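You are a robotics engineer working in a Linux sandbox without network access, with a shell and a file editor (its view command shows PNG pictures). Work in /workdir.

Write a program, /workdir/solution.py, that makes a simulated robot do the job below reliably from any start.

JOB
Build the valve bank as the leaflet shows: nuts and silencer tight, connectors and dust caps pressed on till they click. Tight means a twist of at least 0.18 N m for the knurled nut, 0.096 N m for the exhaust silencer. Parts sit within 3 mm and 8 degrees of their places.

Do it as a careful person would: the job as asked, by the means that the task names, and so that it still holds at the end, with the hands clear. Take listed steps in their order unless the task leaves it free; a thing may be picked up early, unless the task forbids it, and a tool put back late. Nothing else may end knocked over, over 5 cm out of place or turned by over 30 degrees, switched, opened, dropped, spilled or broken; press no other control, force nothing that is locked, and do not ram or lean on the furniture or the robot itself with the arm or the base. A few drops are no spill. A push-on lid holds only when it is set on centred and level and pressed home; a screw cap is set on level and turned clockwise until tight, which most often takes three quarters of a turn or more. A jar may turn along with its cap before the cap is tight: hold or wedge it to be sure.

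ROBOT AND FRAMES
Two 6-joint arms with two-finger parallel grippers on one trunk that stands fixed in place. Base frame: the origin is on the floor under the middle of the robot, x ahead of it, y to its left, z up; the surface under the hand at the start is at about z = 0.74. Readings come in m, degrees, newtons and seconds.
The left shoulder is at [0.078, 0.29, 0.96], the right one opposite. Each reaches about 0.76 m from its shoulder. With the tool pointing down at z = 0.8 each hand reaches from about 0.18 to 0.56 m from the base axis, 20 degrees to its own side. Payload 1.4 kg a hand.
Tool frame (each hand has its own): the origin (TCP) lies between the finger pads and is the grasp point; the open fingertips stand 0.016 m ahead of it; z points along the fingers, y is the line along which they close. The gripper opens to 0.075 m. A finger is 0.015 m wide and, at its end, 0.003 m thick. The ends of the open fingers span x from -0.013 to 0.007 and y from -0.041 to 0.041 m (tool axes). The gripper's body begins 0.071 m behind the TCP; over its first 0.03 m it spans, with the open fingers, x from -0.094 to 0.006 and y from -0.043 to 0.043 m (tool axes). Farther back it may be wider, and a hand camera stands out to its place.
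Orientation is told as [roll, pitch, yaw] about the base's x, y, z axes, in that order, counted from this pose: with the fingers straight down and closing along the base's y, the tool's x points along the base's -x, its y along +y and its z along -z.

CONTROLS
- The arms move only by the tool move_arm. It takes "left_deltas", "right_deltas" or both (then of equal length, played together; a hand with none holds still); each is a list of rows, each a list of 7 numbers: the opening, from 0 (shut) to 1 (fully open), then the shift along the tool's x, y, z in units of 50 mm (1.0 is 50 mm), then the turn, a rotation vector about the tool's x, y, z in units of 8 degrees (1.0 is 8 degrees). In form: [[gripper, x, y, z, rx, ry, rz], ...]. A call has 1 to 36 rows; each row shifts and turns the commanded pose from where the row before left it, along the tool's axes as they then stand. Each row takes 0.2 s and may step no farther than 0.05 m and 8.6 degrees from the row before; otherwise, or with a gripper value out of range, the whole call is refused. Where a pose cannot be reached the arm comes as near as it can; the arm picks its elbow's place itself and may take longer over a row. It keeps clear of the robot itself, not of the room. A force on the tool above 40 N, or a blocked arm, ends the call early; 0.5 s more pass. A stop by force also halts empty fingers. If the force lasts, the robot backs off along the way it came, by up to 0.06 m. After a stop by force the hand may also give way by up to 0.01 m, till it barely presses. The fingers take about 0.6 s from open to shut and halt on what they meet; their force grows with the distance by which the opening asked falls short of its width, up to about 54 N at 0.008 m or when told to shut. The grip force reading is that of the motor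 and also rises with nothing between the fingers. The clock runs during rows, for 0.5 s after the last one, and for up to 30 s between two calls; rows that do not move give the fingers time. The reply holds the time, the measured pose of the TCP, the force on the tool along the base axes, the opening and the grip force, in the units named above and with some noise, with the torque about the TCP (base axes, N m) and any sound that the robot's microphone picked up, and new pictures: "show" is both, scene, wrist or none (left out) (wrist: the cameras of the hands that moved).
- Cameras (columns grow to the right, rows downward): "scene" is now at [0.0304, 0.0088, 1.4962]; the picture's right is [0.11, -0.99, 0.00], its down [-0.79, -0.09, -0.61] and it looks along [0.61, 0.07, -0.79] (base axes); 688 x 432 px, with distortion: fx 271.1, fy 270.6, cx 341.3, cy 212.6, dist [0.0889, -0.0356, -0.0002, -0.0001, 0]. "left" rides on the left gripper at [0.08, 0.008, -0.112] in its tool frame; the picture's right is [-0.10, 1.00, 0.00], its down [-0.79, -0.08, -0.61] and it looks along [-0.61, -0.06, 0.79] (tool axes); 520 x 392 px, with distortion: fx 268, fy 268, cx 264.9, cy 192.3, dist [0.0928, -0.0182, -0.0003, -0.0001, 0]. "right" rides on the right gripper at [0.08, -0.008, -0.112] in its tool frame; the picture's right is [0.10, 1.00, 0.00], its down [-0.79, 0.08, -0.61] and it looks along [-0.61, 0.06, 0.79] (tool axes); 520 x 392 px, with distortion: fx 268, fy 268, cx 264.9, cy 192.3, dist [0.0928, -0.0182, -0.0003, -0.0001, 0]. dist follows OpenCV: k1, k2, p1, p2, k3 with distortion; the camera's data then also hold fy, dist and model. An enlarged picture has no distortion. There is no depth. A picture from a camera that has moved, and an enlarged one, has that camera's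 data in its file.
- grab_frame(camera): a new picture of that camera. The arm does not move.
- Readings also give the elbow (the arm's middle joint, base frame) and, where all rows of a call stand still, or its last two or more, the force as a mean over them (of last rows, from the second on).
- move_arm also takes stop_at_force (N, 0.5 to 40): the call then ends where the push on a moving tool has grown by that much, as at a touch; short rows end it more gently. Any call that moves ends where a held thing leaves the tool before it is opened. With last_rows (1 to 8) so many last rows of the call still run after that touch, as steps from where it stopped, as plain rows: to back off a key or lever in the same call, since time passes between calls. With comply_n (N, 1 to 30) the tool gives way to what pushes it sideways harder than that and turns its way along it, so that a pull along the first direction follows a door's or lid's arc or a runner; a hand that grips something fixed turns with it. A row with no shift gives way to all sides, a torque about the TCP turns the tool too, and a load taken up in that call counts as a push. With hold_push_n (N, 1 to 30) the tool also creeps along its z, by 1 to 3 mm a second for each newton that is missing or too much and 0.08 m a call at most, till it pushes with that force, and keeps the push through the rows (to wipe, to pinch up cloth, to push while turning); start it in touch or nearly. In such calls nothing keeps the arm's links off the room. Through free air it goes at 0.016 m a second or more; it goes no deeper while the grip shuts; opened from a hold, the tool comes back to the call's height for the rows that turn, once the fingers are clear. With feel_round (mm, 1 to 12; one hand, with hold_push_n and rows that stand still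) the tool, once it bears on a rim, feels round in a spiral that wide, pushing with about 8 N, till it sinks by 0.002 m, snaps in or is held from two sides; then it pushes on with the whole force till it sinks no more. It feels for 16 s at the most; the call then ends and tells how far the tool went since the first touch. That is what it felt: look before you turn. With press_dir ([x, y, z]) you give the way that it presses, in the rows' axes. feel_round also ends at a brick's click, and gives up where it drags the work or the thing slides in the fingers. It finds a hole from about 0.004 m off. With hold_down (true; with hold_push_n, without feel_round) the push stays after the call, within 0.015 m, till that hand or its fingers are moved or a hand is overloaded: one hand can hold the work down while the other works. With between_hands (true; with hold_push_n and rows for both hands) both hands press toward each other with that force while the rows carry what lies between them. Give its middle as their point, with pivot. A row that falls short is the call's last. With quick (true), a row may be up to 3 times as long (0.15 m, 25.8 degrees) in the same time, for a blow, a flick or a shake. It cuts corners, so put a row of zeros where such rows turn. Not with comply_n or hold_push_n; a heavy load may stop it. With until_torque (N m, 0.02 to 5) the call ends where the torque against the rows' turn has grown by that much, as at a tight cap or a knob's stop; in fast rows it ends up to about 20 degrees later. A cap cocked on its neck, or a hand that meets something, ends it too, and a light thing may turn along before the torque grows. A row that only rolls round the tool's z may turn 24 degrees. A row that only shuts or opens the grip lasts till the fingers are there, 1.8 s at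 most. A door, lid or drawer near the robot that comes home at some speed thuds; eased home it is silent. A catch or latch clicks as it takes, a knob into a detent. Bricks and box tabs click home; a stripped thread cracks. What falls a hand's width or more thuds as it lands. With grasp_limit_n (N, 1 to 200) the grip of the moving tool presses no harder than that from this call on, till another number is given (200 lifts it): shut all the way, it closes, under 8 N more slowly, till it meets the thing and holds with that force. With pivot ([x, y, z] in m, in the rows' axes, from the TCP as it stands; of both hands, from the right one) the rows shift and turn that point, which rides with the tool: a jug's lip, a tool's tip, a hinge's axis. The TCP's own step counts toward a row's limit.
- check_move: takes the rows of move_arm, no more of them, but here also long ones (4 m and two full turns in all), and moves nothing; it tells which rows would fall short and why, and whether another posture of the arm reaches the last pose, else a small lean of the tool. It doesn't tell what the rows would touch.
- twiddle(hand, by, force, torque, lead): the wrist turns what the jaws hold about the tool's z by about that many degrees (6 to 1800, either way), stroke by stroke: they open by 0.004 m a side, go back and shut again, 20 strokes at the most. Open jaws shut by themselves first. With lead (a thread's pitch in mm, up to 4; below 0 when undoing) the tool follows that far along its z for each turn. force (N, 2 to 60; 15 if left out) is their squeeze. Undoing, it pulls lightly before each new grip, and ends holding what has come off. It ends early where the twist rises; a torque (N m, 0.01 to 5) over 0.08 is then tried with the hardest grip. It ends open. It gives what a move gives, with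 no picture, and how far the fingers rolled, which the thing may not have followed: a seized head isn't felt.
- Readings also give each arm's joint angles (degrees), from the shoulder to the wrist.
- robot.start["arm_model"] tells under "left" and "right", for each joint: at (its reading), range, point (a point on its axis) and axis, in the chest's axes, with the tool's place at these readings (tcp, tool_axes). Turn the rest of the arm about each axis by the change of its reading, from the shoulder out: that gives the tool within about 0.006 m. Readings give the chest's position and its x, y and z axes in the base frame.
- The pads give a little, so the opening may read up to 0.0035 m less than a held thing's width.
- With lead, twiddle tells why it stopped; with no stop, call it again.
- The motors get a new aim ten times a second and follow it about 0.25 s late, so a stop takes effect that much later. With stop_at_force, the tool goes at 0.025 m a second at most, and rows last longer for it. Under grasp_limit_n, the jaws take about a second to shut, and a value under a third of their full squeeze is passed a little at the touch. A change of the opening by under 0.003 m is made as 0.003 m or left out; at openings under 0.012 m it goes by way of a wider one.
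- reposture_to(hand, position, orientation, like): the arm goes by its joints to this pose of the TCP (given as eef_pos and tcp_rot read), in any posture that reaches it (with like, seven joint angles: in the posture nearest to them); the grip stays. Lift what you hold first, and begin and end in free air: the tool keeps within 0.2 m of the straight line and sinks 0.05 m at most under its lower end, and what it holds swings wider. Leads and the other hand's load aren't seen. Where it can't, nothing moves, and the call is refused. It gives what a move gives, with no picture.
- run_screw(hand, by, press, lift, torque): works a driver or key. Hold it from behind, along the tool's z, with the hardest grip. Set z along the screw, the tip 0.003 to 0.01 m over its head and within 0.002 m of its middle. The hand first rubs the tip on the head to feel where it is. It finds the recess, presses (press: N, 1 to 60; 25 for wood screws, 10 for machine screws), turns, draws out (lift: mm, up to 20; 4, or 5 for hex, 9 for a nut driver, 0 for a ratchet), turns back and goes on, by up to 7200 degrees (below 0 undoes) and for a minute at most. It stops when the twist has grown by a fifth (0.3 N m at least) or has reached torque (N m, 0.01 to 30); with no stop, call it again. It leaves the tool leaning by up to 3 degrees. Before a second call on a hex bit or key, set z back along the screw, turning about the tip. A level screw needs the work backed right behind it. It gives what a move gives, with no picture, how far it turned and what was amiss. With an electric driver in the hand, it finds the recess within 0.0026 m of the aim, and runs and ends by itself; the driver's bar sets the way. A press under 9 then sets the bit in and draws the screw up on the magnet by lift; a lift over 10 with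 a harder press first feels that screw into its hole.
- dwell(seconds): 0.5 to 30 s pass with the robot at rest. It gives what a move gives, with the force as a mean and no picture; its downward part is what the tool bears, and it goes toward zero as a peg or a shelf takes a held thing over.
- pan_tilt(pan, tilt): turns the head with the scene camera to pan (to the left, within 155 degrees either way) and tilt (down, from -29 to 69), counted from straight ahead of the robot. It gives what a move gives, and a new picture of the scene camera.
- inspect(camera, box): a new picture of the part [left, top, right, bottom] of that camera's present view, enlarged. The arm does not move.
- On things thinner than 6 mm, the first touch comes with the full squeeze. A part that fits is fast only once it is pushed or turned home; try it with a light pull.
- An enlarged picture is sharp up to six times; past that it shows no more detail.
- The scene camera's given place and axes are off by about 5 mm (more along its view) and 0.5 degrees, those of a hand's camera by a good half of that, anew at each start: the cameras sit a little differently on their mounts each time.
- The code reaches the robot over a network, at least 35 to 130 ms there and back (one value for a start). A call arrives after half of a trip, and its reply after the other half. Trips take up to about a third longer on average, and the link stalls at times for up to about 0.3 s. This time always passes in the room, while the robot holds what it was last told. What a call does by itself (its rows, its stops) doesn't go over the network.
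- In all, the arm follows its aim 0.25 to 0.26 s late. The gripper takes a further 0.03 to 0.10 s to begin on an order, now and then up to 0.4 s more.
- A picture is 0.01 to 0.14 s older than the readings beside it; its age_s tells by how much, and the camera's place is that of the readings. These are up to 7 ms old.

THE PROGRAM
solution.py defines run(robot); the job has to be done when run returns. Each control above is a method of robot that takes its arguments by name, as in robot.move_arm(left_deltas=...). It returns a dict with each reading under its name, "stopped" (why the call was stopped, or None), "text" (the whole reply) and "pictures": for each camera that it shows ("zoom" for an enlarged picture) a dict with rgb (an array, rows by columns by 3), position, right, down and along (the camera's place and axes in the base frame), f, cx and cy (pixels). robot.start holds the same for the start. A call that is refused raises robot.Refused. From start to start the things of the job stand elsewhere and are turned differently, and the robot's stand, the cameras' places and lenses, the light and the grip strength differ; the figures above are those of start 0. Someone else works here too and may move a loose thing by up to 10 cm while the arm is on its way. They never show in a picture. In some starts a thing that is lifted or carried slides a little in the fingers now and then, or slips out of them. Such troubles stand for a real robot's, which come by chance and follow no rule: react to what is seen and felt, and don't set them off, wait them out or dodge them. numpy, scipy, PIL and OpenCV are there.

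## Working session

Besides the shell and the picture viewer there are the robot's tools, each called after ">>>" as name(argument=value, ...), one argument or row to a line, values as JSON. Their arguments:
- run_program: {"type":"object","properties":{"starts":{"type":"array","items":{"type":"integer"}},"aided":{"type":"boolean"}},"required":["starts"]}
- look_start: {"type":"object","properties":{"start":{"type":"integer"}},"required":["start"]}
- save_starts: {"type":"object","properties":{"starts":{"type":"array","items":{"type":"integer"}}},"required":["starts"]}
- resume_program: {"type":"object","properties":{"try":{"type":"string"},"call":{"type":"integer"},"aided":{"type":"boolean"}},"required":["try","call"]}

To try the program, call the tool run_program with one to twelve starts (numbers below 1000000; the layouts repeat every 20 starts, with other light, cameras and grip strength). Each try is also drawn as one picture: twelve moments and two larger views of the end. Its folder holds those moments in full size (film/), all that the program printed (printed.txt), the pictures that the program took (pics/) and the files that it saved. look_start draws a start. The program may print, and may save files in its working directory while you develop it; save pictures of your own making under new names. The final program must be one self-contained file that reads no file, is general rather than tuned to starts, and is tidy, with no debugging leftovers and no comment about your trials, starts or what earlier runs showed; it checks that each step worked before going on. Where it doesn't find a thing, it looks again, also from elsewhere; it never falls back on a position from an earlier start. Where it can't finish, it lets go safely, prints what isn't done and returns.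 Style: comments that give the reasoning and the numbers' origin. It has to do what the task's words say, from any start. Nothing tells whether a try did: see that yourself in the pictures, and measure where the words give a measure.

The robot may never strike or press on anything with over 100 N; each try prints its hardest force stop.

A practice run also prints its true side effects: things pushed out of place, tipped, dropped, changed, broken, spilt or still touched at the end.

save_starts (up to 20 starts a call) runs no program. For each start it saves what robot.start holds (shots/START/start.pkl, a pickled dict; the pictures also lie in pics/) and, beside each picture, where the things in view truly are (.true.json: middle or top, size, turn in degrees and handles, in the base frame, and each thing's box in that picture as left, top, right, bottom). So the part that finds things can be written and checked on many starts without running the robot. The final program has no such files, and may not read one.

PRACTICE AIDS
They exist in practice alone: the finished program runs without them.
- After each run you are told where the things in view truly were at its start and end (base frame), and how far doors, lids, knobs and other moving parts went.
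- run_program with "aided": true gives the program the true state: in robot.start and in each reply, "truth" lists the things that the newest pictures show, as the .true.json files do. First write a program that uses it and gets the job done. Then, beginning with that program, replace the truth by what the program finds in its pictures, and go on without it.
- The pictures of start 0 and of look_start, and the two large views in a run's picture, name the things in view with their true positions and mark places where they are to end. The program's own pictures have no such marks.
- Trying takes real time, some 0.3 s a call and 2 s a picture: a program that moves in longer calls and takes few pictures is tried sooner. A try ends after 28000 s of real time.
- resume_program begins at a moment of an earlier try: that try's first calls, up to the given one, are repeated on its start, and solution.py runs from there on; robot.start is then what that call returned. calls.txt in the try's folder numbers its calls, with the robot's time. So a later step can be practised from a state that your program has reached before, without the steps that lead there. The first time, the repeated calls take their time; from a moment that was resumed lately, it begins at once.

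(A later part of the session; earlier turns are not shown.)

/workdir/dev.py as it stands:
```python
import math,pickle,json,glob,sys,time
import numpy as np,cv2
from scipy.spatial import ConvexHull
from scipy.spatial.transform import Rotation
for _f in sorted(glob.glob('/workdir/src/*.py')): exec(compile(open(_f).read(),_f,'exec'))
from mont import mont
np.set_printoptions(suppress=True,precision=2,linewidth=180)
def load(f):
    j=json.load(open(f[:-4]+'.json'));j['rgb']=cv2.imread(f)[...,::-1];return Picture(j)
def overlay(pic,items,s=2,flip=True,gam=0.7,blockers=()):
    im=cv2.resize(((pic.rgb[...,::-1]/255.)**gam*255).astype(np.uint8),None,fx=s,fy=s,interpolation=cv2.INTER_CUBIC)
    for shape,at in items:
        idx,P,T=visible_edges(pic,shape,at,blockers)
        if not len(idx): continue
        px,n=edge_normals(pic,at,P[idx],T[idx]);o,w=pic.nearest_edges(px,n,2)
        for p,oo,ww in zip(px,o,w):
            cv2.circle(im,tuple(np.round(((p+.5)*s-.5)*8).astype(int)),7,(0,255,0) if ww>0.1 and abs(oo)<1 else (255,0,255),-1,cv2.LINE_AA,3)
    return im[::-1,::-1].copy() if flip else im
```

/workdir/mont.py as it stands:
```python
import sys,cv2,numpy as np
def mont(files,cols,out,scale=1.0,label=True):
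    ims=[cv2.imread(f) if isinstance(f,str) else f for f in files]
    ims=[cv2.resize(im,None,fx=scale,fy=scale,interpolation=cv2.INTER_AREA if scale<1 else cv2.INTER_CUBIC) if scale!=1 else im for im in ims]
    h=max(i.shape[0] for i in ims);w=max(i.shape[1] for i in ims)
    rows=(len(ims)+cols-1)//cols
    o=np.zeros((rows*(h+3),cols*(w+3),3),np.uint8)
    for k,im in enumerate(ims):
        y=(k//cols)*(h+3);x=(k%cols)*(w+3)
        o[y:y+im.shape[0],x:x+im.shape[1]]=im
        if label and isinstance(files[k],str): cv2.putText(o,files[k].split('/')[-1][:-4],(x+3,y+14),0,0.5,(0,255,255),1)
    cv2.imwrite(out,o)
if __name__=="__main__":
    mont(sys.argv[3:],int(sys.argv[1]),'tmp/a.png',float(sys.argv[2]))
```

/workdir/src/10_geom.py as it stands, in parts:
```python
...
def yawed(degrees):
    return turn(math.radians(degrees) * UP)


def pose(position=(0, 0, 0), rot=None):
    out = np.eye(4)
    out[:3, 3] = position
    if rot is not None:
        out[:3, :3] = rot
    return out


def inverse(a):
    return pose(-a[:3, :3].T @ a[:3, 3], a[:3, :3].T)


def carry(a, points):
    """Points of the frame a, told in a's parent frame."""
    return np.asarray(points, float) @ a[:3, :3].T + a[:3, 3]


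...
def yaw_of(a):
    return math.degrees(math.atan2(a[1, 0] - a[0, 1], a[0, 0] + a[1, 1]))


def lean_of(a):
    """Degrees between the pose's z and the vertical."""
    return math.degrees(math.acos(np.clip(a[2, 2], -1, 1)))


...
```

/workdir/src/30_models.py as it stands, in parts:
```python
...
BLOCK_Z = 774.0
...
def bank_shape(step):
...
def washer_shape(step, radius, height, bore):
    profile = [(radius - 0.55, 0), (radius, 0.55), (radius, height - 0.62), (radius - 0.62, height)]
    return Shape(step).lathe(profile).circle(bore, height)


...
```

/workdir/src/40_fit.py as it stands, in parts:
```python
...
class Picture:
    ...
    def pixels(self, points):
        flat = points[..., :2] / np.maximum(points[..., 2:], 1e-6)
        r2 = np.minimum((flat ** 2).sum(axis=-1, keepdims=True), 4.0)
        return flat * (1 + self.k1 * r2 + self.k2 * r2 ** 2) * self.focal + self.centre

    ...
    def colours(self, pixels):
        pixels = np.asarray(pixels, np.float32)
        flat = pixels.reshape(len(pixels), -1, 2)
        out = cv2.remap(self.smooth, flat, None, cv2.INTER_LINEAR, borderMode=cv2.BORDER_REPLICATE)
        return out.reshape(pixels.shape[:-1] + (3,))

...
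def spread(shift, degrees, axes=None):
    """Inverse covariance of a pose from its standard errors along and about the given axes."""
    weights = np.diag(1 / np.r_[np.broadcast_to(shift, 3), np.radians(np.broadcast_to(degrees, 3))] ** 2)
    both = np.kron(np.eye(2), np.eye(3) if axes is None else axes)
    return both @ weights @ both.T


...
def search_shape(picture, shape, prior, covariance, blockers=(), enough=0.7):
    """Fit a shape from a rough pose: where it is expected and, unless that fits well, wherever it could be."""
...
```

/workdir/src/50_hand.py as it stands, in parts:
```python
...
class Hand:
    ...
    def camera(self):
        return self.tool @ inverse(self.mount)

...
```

>>> run_program(
  starts=[0,4,7,11,12,15],
)

```text
start 0: the program ran to its end; ended at 16 s after 16 calls; force stops 0; side effects: none; picture: runs/018_start0/film.png
truly, at the start (base frame, m): steel spacer middle [0.441, 0.394, 0.752], turned -115.0 degrees; seal ring middle [0.495, 0.369, 0.752], turned -115.0 degrees; solenoid coil middle [0.579, 0.33, 0.77], turned -115.0 degrees; steel spacer middle [0.411, 0.328, 0.752], turned -115.0 degrees; seal ring middle [0.465, 0.303, 0.752], turned -115.0 degrees; solenoid coil middle [0.549, 0.265, 0.77], turned -115.0 degrees; steel spacer middle [0.381, 0.263, 0.752], turned -115.0 degrees; seal ring middle [0.435, 0.238, 0.752], turned -115.0 degrees; solenoid coil middle [0.519, 0.199, 0.77], turned -115.0 degrees; knurled nut middle [0.403, -0.293, 0.754], turned -81.0 degrees; valve connector middle [0.469, -0.283, 0.763], turned -81.0 degrees; dust cap middle [0.344, -0.302, 0.755], turned -81.0 degrees; knurled nut middle [0.414, -0.364, 0.754], turned -81.0 degrees; valve connector middle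 [0.48, -0.354, 0.763], turned -81.0 degrees; dust cap middle [0.355, -0.373, 0.755], turned -81.0 degrees; knurled nut middle [0.425, -0.435, 0.754], turned -81.0 degrees
truly, at the end (base frame, m): steel spacer middle [0.441, 0.394, 0.752], turned -115.0 degrees; seal ring middle [0.495, 0.369, 0.752], turned -115.0 degrees; solenoid coil middle [0.579, 0.33, 0.77], turned -115.0 degrees; steel spacer middle [0.411, 0.328, 0.752], turned -115.0 degrees; seal ring middle [0.465, 0.303, 0.752], turned -115.0 degrees; solenoid coil middle [0.549, 0.265, 0.77], turned -115.0 degrees; steel spacer middle [0.381, 0.263, 0.752], turned -115.0 degrees; seal ring middle [0.435, 0.238, 0.752], turned -115.0 degrees; solenoid coil middle [0.519, 0.199, 0.77], turned -115.0 degrees; knurled nut middle [0.403, -0.293, 0.754], turned -81.0 degrees; valve connector middle [0.469, -0.283, 0.763], turned -81.0 degrees; dust cap middle [0.344, -0.302, 0.755], turned -81.0 degrees; knurled nut middle [0.414, -0.364, 0.754], turned -81.0 degrees; valve connector middle [0.48, -0.354, 0.763], turned -81.0 degrees; dust cap middle [0.355, -0.373, 0.755], turned -81.0 degrees; knurled nut middle [0.425, -0.435, 0.754], turned -81.0 degrees

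start 4: the program ran to its end; ended at 18 s after 16 calls; force stops 0; side effects: none; picture: runs/018_start4/film.png
truly, at the start (base frame, m): steel spacer middle [0.361, 0.34, 0.752], turned -74.0 degrees; seal ring middle [0.419, 0.356, 0.752], turned -74.0 degrees; solenoid coil middle [0.507, 0.381, 0.77], turned -74.0 degrees; steel spacer middle [0.38, 0.27, 0.752], turned -74.0 degrees; seal ring middle [0.438, 0.287, 0.752], turned -74.0 degrees; solenoid coil middle [0.527, 0.311, 0.77], turned -74.0 degrees; steel spacer middle [0.4, 0.201, 0.752], turned -74.0 degrees; seal ring middle [0.457, 0.217, 0.752], turned -74.0 degrees; solenoid coil middle [0.546, 0.242, 0.77], turned -74.0 degrees; knurled nut middle [0.505, -0.31, 0.754], turned -97.0 degrees; valve connector middle [0.571, -0.318, 0.763], turned -97.0 degrees; dust cap middle [0.446, -0.303, 0.755], turned -97.0 degrees; knurled nut middle [0.497, -0.382, 0.754], turned -97.0 degrees; valve connector middle [0.563, -0.39, 0.763], turned -97.0 degrees; dust cap middle [0.437, -0.375, 0.755], turned -97.0 degrees; knurled nut middle [0.488, -0.453, 0.754], turned -97.0 degrees
truly, at the end (base frame, m): steel spacer middle [0.361, 0.34, 0.752], turned -74.0 degrees; seal ring middle [0.419, 0.356, 0.752], turned -74.0 degrees; solenoid coil middle [0.507, 0.381, 0.77], turned -74.0 degrees; steel spacer middle [0.38, 0.27, 0.752], turned -74.0 degrees; seal ring middle [0.438, 0.287, 0.752], turned -74.0 degrees; solenoid coil middle [0.527, 0.311, 0.77], turned -74.0 degrees; steel spacer middle [0.4, 0.201, 0.752], turned -74.0 degrees; seal ring middle [0.457, 0.217, 0.752], turned -74.0 degrees; solenoid coil middle [0.546, 0.242, 0.77], turned -74.0 degrees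; knurled nut middle [0.505, -0.31, 0.754], turned -97.0 degrees; valve connector middle [0.571, -0.318, 0.763], turned -97.0 degrees; dust cap middle [0.446, -0.303, 0.755], turned -97.0 degrees; knurled nut middle [0.497, -0.382, 0.754], turned -97.0 degrees; valve connector middle [0.563, -0.39, 0.763], turned -97.0 degrees; dust cap middle [0.437, -0.375, 0.755], turned -97.0 degrees; knurled nut middle [0.488, -0.453, 0.754], turned -97.0 degrees

start 7: the program ran to its end; ended at 14 s after 16 calls; force stops 0; side effects: none; picture: runs/018_start7/film.png
truly, at the start (base frame, m): steel spacer middle [0.401, 0.324, 0.752], turned -77.0 degrees; seal ring middle [0.46, 0.337, 0.752], turned -77.0 degrees; solenoid coil middle [0.549, 0.358, 0.77], turned -77.0 degrees; steel spacer middle [0.417, 0.254, 0.752], turned -77.0 degrees; seal ring middle [0.476, 0.267, 0.752], turned -77.0 degrees; solenoid coil middle [0.565, 0.288, 0.77], turned -77.0 degrees; steel spacer middle [0.434, 0.183, 0.752], turned -77.0 degrees; seal ring middle [0.492, 0.197, 0.752], turned -77.0 degrees; solenoid coil middle [0.582, 0.218, 0.77], turned -77.0 degrees; knurled nut middle [0.476, -0.308, 0.754], turned -66.0 degrees; valve connector middle [0.537, -0.281, 0.763], turned -66.0 degrees; dust cap middle [0.421, -0.332, 0.755], turned -66.0 degrees; knurled nut middle [0.505, -0.374, 0.754], turned -66.0 degrees; valve connector middle [0.566, -0.347, 0.763], turned -66.0 degrees; dust cap middle [0.45, -0.398, 0.755], turned -66.0 degrees; knurled nut middle [0.534, -0.44, 0.754], turned -66.0 degrees
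truly, at the end (base frame, m): steel spacer middle [0.401, 0.324, 0.752], turned -77.0 degrees; seal ring middle [0.46, 0.337, 0.752], turned -77.0 degrees; solenoid coil middle [0.549, 0.358, 0.77], turned -77.0 degrees; steel spacer middle [0.417, 0.254, 0.752], turned -77.0 degrees; seal ring middle [0.476, 0.267, 0.752], turned -77.0 degrees; solenoid coil middle [0.565, 0.288, 0.77], turned -77.0 degrees; steel spacer middle [0.434, 0.183, 0.752], turned -77.0 degrees; seal ring middle [0.492, 0.197, 0.752], turned -77.0 degrees; solenoid coil middle [0.582, 0.218, 0.77], turned -77.0 degrees; knurled nut middle [0.476, -0.308, 0.754], turned -66.0 degrees; valve connector middle [0.537, -0.281, 0.763], turned -66.0 degrees; dust cap middle [0.421, -0.332, 0.755], turned -66.0 degrees; knurled nut middle [0.505, -0.374, 0.754], turned -66.0 degrees; valve connector middle [0.566, -0.347, 0.763], turned -66.0 degrees; dust cap middle [0.45, -0.398, 0.755], turned -66.0 degrees; knurled nut middle [0.534, -0.44, 0.754], turned -66.0 degrees

start 11: the program ran to its end; ended at 14 s after 16 calls; force stops 0; side effects: none; picture: runs/018_start11/film.png
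truly, at the start (base frame, m): steel spacer middle [0.417, 0.33, 0.752], turned -81.0 degrees; seal ring middle [0.477, 0.34, 0.752], turned -81.0 degrees; solenoid coil middle [0.567, 0.355, 0.77], turned -81.0 degrees; steel spacer middle [0.429, 0.259, 0.752], turned -81.0 degrees; seal ring middle [0.488, 0.269, 0.752], turned -81.0 degrees; solenoid coil middle [0.579, 0.284, 0.77], turned -81.0 degrees; steel spacer middle [0.441, 0.188, 0.752], turned -81.0 degrees; seal ring middle [0.5, 0.198, 0.752], turned -81.0 degrees; solenoid coil middle [0.591, 0.213, 0.77], turned -81.0 degrees; knurled nut middle [0.492, -0.299, 0.754], turned -87.0 degrees; valve connector middle [0.558, -0.295, 0.763], turned -87.0 degrees; dust cap middle [0.432, -0.303, 0.755], turned -87.0 degrees; knurled nut middle [0.496, -0.371, 0.754], turned -87.0 degrees; valve connector middle [0.562, -0.367, 0.763], turned -87.0 degrees; dust cap middle [0.436, -0.375, 0.755], turned -87.0 degrees; knurled nut middle [0.5, -0.443, 0.754], turned -87.0 degrees
truly, at the end (base frame, m): steel spacer middle [0.417, 0.33, 0.752], turned -81.0 degrees; seal ring middle [0.477, 0.34, 0.752], turned -81.0 degrees; solenoid coil middle [0.567, 0.355, 0.77], turned -81.0 degrees; steel spacer middle [0.429, 0.259, 0.752], turned -81.0 degrees; seal ring middle [0.488, 0.269, 0.752], turned -81.0 degrees; solenoid coil middle [0.579, 0.284, 0.77], turned -81.0 degrees; steel spacer middle [0.441, 0.188, 0.752], turned -81.0 degrees; seal ring middle [0.5, 0.198, 0.752], turned -81.0 degrees; solenoid coil middle [0.591, 0.213, 0.77], turned -81.0 degrees; knurled nut middle [0.492, -0.299, 0.754], turned -87.0 degrees; valve connector middle [0.558, -0.295, 0.763], turned -87.0 degrees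; dust cap middle [0.432, -0.303, 0.755], turned -87.0 degrees; knurled nut middle [0.496, -0.371, 0.754], turned -87.0 degrees; valve connector middle [0.562, -0.367, 0.763], turned -87.0 degrees; dust cap middle [0.436, -0.375, 0.755], turned -87.0 degrees; knurled nut middle [0.5, -0.443, 0.754], turned -87.0 degrees

start 12: the program ran to its end; ended at 14 s after 16 calls; force stops 0; side effects: none; picture: runs/018_start12/film.png
truly, at the start (base frame, m): steel spacer middle [0.436, 0.374, 0.752], turned -93.0 degrees; seal ring middle [0.496, 0.37, 0.752], turned -93.0 degrees; solenoid coil middle [0.588, 0.365, 0.77], turned -93.0 degrees; steel spacer middle [0.432, 0.302, 0.752], turned -93.0 degrees; seal ring middle [0.492, 0.299, 0.752], turned -93.0 degrees; solenoid coil middle [0.584, 0.293, 0.77], turned -93.0 degrees; steel spacer middle [0.428, 0.23, 0.752], turned -93.0 degrees; seal ring middle [0.488, 0.227, 0.752], turned -93.0 degrees; solenoid coil middle [0.58, 0.221, 0.77], turned -93.0 degrees; knurled nut middle [0.465, -0.346, 0.754], turned -57.0 degrees; valve connector middle [0.521, -0.309, 0.763], turned -57.0 degrees; dust cap middle [0.415, -0.378, 0.755], turned -57.0 degrees; knurled nut middle [0.505, -0.406, 0.754], turned -57.0 degrees; valve connector middle [0.56, -0.37, 0.763], turned -57.0 degrees; dust cap middle [0.454, -0.439, 0.755], turned -57.0 degrees; knurled nut middle [0.544, -0.466, 0.754], turned -57.0 degrees
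truly, at the end (base frame, m): steel spacer middle [0.436, 0.374, 0.752], turned -93.0 degrees; seal ring middle [0.496, 0.37, 0.752], turned -93.0 degrees; solenoid coil middle [0.588, 0.365, 0.77], turned -93.0 degrees; steel spacer middle [0.432, 0.302, 0.752], turned -93.0 degrees; seal ring middle [0.492, 0.299, 0.752], turned -93.0 degrees; solenoid coil middle [0.584, 0.293, 0.77], turned -93.0 degrees; steel spacer middle [0.428, 0.23, 0.752], turned -93.0 degrees; seal ring middle [0.488, 0.227, 0.752], turned -93.0 degrees; solenoid coil middle [0.58, 0.221, 0.77], turned -93.0 degrees; knurled nut middle [0.465, -0.346, 0.754], turned -57.0 degrees; valve connector middle [0.521, -0.309, 0.763], turned -57.0 degrees; dust cap middle [0.415, -0.378, 0.755], turned -57.0 degrees; knurled nut middle [0.505, -0.406, 0.754], turned -57.0 degrees; valve connector middle [0.56, -0.37, 0.763], turned -57.0 degrees; dust cap middle [0.454, -0.439, 0.755], turned -57.0 degrees; knurled nut middle [0.544, -0.466, 0.754], turned -57.0 degrees

start 15: the program ran to its end; ended at 20 s after 16 calls; force stops 0; side effects: none; picture: runs/018_start15/film.png
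truly, at the start (base frame, m): steel spacer middle [0.348, 0.382, 0.752], turned -83.0 degrees; seal ring middle [0.408, 0.389, 0.752], turned -83.0 degrees; solenoid coil middle [0.499, 0.401, 0.77], turned -83.0 degrees; steel spacer middle [0.357, 0.31, 0.752], turned -83.0 degrees; seal ring middle [0.417, 0.318, 0.752], turned -83.0 degrees; solenoid coil middle [0.508, 0.33, 0.77], turned -83.0 degrees; steel spacer middle [0.366, 0.239, 0.752], turned -83.0 degrees; seal ring middle [0.426, 0.246, 0.752], turned -83.0 degrees; solenoid coil middle [0.517, 0.258, 0.77], turned -83.0 degrees; knurled nut middle [0.397, -0.268, 0.754], turned -90.0 degrees; valve connector middle [0.464, -0.268, 0.763], turned -90.0 degrees; dust cap middle [0.337, -0.268, 0.755], turned -90.0 degrees; knurled nut middle [0.398, -0.34, 0.754], turned -90.0 degrees; valve connector middle [0.464, -0.34, 0.763], turned -90.0 degrees; dust cap middle [0.338, -0.34, 0.755], turned -90.0 degrees; knurled nut middle [0.398, -0.412, 0.754], turned -90.0 degrees
truly, at the end (base frame, m): steel spacer middle [0.348, 0.382, 0.752], turned -83.0 degrees; seal ring middle [0.408, 0.389, 0.752], turned -83.0 degrees; solenoid coil middle [0.499, 0.401, 0.77], turned -83.0 degrees; steel spacer middle [0.357, 0.31, 0.752], turned -83.0 degrees; seal ring middle [0.417, 0.318, 0.752], turned -83.0 degrees; solenoid coil middle [0.508, 0.33, 0.77], turned -83.0 degrees; steel spacer middle [0.366, 0.239, 0.752], turned -83.0 degrees; seal ring middle [0.426, 0.246, 0.752], turned -83.0 degrees; solenoid coil middle [0.517, 0.258, 0.77], turned -83.0 degrees; knurled nut middle [0.397, -0.268, 0.754], turned -90.0 degrees; valve connector middle [0.464, -0.268, 0.763], turned -90.0 degrees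; dust cap middle [0.337, -0.268, 0.755], turned -90.0 degrees; knurled nut middle [0.398, -0.34, 0.754], turned -90.0 degrees; valve connector middle [0.464, -0.34, 0.763], turned -90.0 degrees; dust cap middle [0.338, -0.34, 0.755], turned -90.0 degrees; knurled nut middle [0.398, -0.412, 0.754], turned -90.0 degrees
```

```bash
cd /workdir; ls runs; cat runs/01[89]*/log.txt; grep -hE '^(left|right)' runs/02*/log.txt
```

```text
002_start0
003_start2
004_start2
005_start2
006_start2
007_start5
008_start2
009_start2
010_start2
011_start2
012_start2
013_start2
014_start2
015_start2
016_start2
017_start2
018_start0
018_start11
018_start12
018_start15
018_start4
018_start7
left 0.8237986270022883 [-0.33  0.58  1.09  0.13 -0.09  0.09]
right 0.974477958236659 [-3.35  3.31  4.77  0.21  0.08 -0.14]
before [-1.89  0.51 -2.59 -0.1   0.08 -0.41] 9.6
after [ 0.01  0.54 -0.79 -0.26 -0.05 -0.15] 10.3
    [-0.39  0.76  0.11 -0.24  0.36 -0.06]
    [ 0.31 -0.09  0.41 -0.22 -0.24 -0.01]
    [-0.79 -0.27  0.01 -0.24 -0.14  0.08]
    [ 1.41  0.41  0.21 -0.22  0.27  0.04]
left 0.8275862068965517 [-1.75  2.05  1.65  0.03 -0.18  0.03]
right 0.9840182648401826 [ 0.8   0.79  1.45  0.17  0.34 -0.23]
before [ 0.01 -0.29 -0.39  0.07  0.11 -0.21] 7.4
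after [ 0.01  0.44 -1.29  0.03  0.31 -0.15] 8.1
    [ 0.81 -0.07  0.21  0.05  0.21 -0.3 ]
    [-0.19 -0.59  0.41  0.05 -0.3  -0.32]
    [-0.09 -0.89  0.41  0.05 -0.3  -0.24]
    [ 0.41 -0.53  0.21  0.05  0.21 -0.29]
left 0.8904109589041096 [ 0.43  4.25  0.98 -0.13  0.13  0.13]
right 0.9772209567198178 [-0.16  2.18 -0.06 -0.11 -0.02 -0.12]
before [-0.39  0.31 -1.69 -0.17 -0.03  0.04] 7.5
after [-0.79 -0.36 -2.69 -0.12  0.18 -0.15] 8.3
    [ 1.11  0.66  0.01 -0.1   0.08  0.09]
    [ 0.11  0.11  0.71 -0.12 -0.33  0.14]
    [-0.09 -0.8   1.41 -0.12 -0.33 -0.04]
    [ 0.91 -0.39  0.31 -0.17 -0.03  0.04]
left 0.8669724770642202 [-4.06  1.46 -0.85 -0.02  0.01  0.07]
right 0.9864559819413092 [ 0.11 -1.15 -3.51 -0.11 -0.06 -0.07]
before [ 0.11  2.01 -2.19  0.09  0.02 -0.21] 13.1
after [-0.19  0.64 -2.59  0.05  0.21  0.05] 14.0
    [ 0.81  0.46  0.51 -0.03  0.2   0.24]
    [ 0.21  0.28  1.21 -0.03 -0.31  0.15]
    [-0.49 -0.39  0.51 -0.02 -0.41  0.11]
    [ 1.11 -0.41  0.11 -0.02  0.1  -0.  ]
left 0.8798185941043084 [ 0.78  3.24 -1.68 -0.17 -0.31  0.17]
right 0.9318181818181818 [ 3.26 -2.54  0.39  0.14  0.12 -0.07]
before [-0.59  1.51 -3.29 -0.04  0.2   0.04] 11.8
after [-0.49  0.54 -2.69 -0.02  0.1  -0.1 ] 12.6
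    [ 0.11  0.76  0.51 -0.02  0.1   0.04]
    [ 0.01  0.01  0.41 -0.03 -0.31  0.09]
    [-1.09 -0.6   0.51 -0.02 -0.41 -0.01]
    [ 1.11 -0.67  0.21 -0.02  0.1  -0.03]
left 0.9049773755656109 [ 0.16  0.81 -3.68  0.04 -0.14  0.08]
right 0.988479262672811 [ 0.08  0.09  3.97  0.15 -0.28 -0.14]
before [-0.89  0.61 -2.19 -0.12  0.18 -0.11] 7.6
after [ 0.01  0.14 -2.79 -0.12  0.18 -0.15] 8.4
    [ 0.11  0.36 -0.49 -0.04  0.2  -0.06]
    [-0.29  0.01  0.71 -0.1  -0.42 -0.06]
    [-0.09 -0.57  0.61 -0.03 -0.31 -0.27]
    [ 1.01 -0.06 -0.19 -0.02  0.1  -0.28]grep: runs/02*/log.txt: No such file or directory
```

```bash
cd /workdir
cat > t14.py <<'E'
from dev import *
bank=bank_shape(2.0);out=[]
def scene(d):
    fs=sorted(glob.glob(d+'/pics/*zoom.png'))[-3:];P=[load(f) for f in fs];p=P[1];back=inverse(p.camera)
    guess=pose([510,0,774])
    cov=np.linalg.inv(spread((35,35,7),(0.6,0.6,5),back[:3,:3]))
    t=time.time();f=search_shape(p,bank,back@guess,cov);w=p.camera@f.at
    W=pose([*w[:2,3],BLOCK_Z],yawed(yaw_of(w)));cam=W@inverse(f.at)
    print(d,round(f.share,2),f.count,w[:3,3],round(yaw_of(w),2),round(lean_of(w),2),np.sqrt(np.diag(f.covariance))*[1,1,1,57,57,57],round(time.time()-t,1))
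    return P,cam,W
if __name__=='__main__':
  for d in sorted(glob.glob('runs/018*')):
    P,cam,W=scene(d)
    out.append(np.hstack([p.rgb[...,::-1] for p in P]))
  mont(out[:4],1,'tmp/a.png',0.66)
E
python3 t14.py
```

```text
runs/018_start0 0.85 1477 [494.96 -12.57 781.68] -0.37 0.59 [0.03 0.03 0.27 0.05 0.06 0.02] 0.2
runs/018_start11 0.8 1479 [503.91  -1.69 776.59] 0.07 0.54 [0.04 0.03 0.29 0.05 0.06 0.02] 0.2
runs/018_start12 0.85 1479 [500.58  -6.87 774.37] -0.21 0.2 [0.03 0.03 0.27 0.05 0.06 0.02] 0.2
runs/018_start15 0.84 1481 [496.4   -1.76 774.72] 0.17 0.63 [0.03 0.03 0.27 0.05 0.06 0.02] 0.2
runs/018_start4 0.84 1481 [491.93 -11.55 777.09] 0.46 0.14 [0.03 0.03 0.26 0.05 0.06 0.02] 0.1
runs/018_start7 0.85 1479 [498.84 -12.74 770.33] 0.22 0.11 [0.03 0.03 0.27 0.05 0.06 0.02] 0.1
```

View /workdir/tmp/a.png

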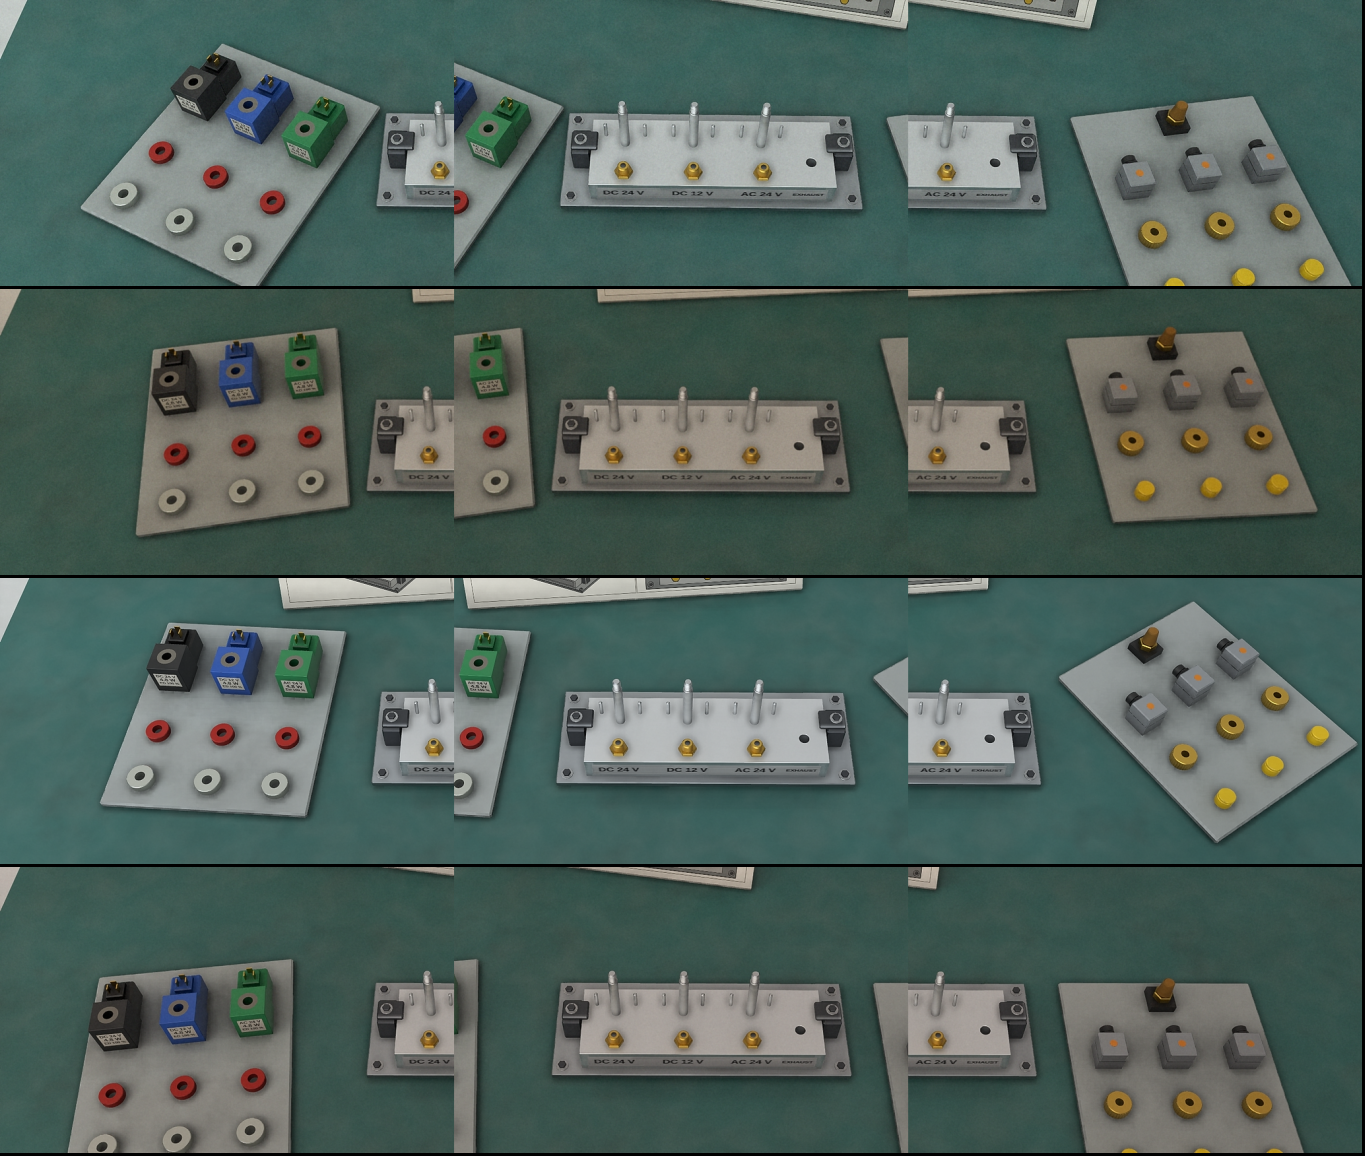

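```bash
cd /workdir; grep -n -i -A3 'gland' pmodel.py | head -20; python3 -c "
import json;d=json.load(open('dims.json'));print({k:v for k,v in d.items() if 'conn' in k or 'nut' in k})" | cut -c1-700
cat > t15.py <<'E'
from t14 import *
def truth(start):
    T={}
    for t in json.load(open('shots/%d/pics/000_scene.true.json'%start)) if 0 else []: pass
TR={0:((441,394),-25,(403,-293),9),4:((361,340),16,(505,-310),-7),7:((401,324),13,(476,-308),24),11:((417,330),9,(492,-299),3),12:((436,374),-3,(465,-346),33),15:((348,382),7,(397,-268),0)}
def hsv(c): 
    h=cv2.cvtColor(np.float32([[c]]),cv2.COLOR_RGB2HSV)[0,0];return '%3d/%.2f/%.2f'%tuple(h)
for s,(l,ly,r,ry) in TR.items():
    P,cam,W=scene('runs/018_start%d'%s);back=inverse(cam)
    col=lambda p,pts: np.median(p.colours(p.pixels(carry(back,pts))[None])[0],axis=0)
    white=col(P[1],carry(W,[(-20,y,0) for y in(36,-36,-100,100)]))
    L=pose([*l,748],yawed(ly));Rr=pose([*r,748],yawed(ry))
    # common offset
    def off(p,M,sh,at):
        f=search_shape(p,sh,back@M@pose(at),np.linalg.inv(spread((4,4,.3),(.1,.1,.1),back[:3,:3])));d=(cam@f.at)[:3,3]-(M@pose(at))[:3,3];return pose(d)@M,d,f.share
    L,d1,s1=off(P[0],L,washer_shape(1,12.5,8,5.3),(60,-72,0));Rr,d2,s2=off(P[2],Rr,washer_shape(1,13,13,4.3),(0,0,0))
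    ring=lambda x,y,z,r:[(x+r*math.cos(a),y+r*math.sin(a),z) for a in np.arange(8)*.785]
    o=[('white',white),('off',d1,d2,s1,s2)];print(o)
    print('  '+' '.join(n+' '+hsv(col(p,carry(M,pts))/white) for n,p,M,pts in(('spacer',P[0],L,ring(0,-144,9,9.5)),('ring',P[0],L,ring(60,-72,8,9)),('black',P[0],L,ring(135,0,42,14)),('blue',P[0],L,ring(135,-72,42,14)),('green',P[0],L,ring(135,-144,42,14)),('mat',P[0],L,ring(30,-108,0,5)),('bench',P[1],W,ring(-100,0,-34,9)))))
    print('  '+' '.join(n+' '+hsv(col(p,carry(M,pts))/white) for n,p,M,pts in(('cap',P[2],Rr,ring(-60,0,14,4)),('nut',P[2],Rr,ring(0,0,13,9)),('conn',P[2],Rr,ring(60,0,30,9)),('connside',P[2],Rr,ring(46,0,20,2)),('dot',P[2],Rr,ring(60,0,30,1)),('sil',P[2],Rr,ring(125,-12,28,1)))))
E
python3 t15.py | grep -v '^runs'
```

```text
{}
[('white', array([178.84, 185.48, 183.73], dtype=float32)), ('off', array([ 0.  , -4.58, -0.06]), array([-3.92, -0.08, -0.04]), np.float64(0.8509803921568627), np.float64(0.7443609022556391))]
  spacer  62/0.05/0.92 ring   2/0.74/0.86 black  20/0.02/0.30 blue 222/0.63/0.89 green 139/0.53/0.68 mat 141/0.02/0.80 bench 172/0.33/0.52
  cap  47/0.82/1.11 nut  41/0.66/0.90 conn 206/0.02/0.72 connside 195/0.05/0.46 dot  29/0.76/1.05 sil 164/0.02/0.81
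[('white', array([164.13, 154.25, 145.49], dtype=float32)), ('off', array([-8.03, -4.51, -0.08]), array([-3.  ,  0.25, -0.04]), np.float64(0.8565737051792829), np.float64(0.75))]
  spacer  66/0.05/0.91 ring   2/0.75/0.84 black  30/0.04/0.31 blue 223/0.64/0.89 green 139/0.54/0.69 mat 101/0.02/0.79 bench 170/0.33/0.52
  cap  47/0.84/1.14 nut  41/0.68/0.91 conn 213/0.02/0.73 connside 211/0.04/0.50 dot  28/0.78/1.07 sil 129/0.02/0.81
[('white', array([204.78, 201.69, 192.65], dtype=float32)), ('off', array([ 0.52, -4.59, -0.05]), array([ 2.28, -0.86, -0.02]), np.float64(0.8588235294117647), np.float64(0.7536764705882353))]
  spacer  67/0.05/0.93 ring   3/0.74/0.85 black  35/0.05/0.33 blue 222/0.63/0.88 green 138/0.53/0.69 mat 140/0.03/0.82 bench 170/0.33/0.52
  cap  47/0.81/1.11 nut  42/0.66/0.91 conn 199/0.02/0.74 connside 201/0.04/0.47 dot  29/0.76/1.04 sil 137/0.02/0.80
[('white', array([158.32, 149.08, 137.12], dtype=float32)), ('off', array([6.52, 6.73, 0.01]), array([ 6.49, 10.09, -0.03]), np.float64(0.64453125), np.float64(0.7242647058823529))]
  spacer  64/0.06/0.93 ring   3/0.76/0.87 black  22/0.07/0.31 blue 222/0.65/0.90 green 137/0.53/0.68 mat  78/0.02/0.82 bench 170/0.34/0.51
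  cap  47/0.84/1.15 nut  41/0.69/0.90 conn 223/0.01/0.72 connside 192/0.03/0.48 dot  28/0.77/1.06 sil  98/0.03/0.81
[('white', array([182.84, 186.57, 187.43], dtype=float32)), ('off', array([ 4.02,  0.85, -0.03]), array([ 2.47,  5.93, -0.03]), np.float64(0.861003861003861), np.float64(0.7948717948717948))]
  spacer  69/0.05/0.94 ring   2/0.74/0.85 black  48/0.02/0.32 blue 222/0.63/0.89 green 139/0.52/0.69 mat 146/0.02/0.80 bench 172/0.34/0.52
  cap  47/0.81/1.06 nut  41/0.66/0.90 conn 209/0.03/0.74 connside 189/0.04/0.47 dot  28/0.76/1.05 sil 151/0.02/0.79
[('white', array([167.97, 162.19, 156.4 ], dtype=float32)), ('off', array([-0.93,  5.82, -0.04]), array([ 0.89,  9.98, -0.04]), np.float64(0.8616600790513834), np.float64(0.7765151515151515))]
  spacer  59/0.05/0.91 ring   2/0.75/0.83 black  11/0.04/0.32 blue 223/0.64/0.88 green 138/0.52/0.67 mat 126/0.02/0.79 bench 170/0.34/0.51
  cap  47/0.82/1.13 nut  40/0.67/0.91 conn 221/0.02/0.72 connside 216/0.02/0.42 dot  28/0.76/1.05 sil 106/0.01/0.78
```

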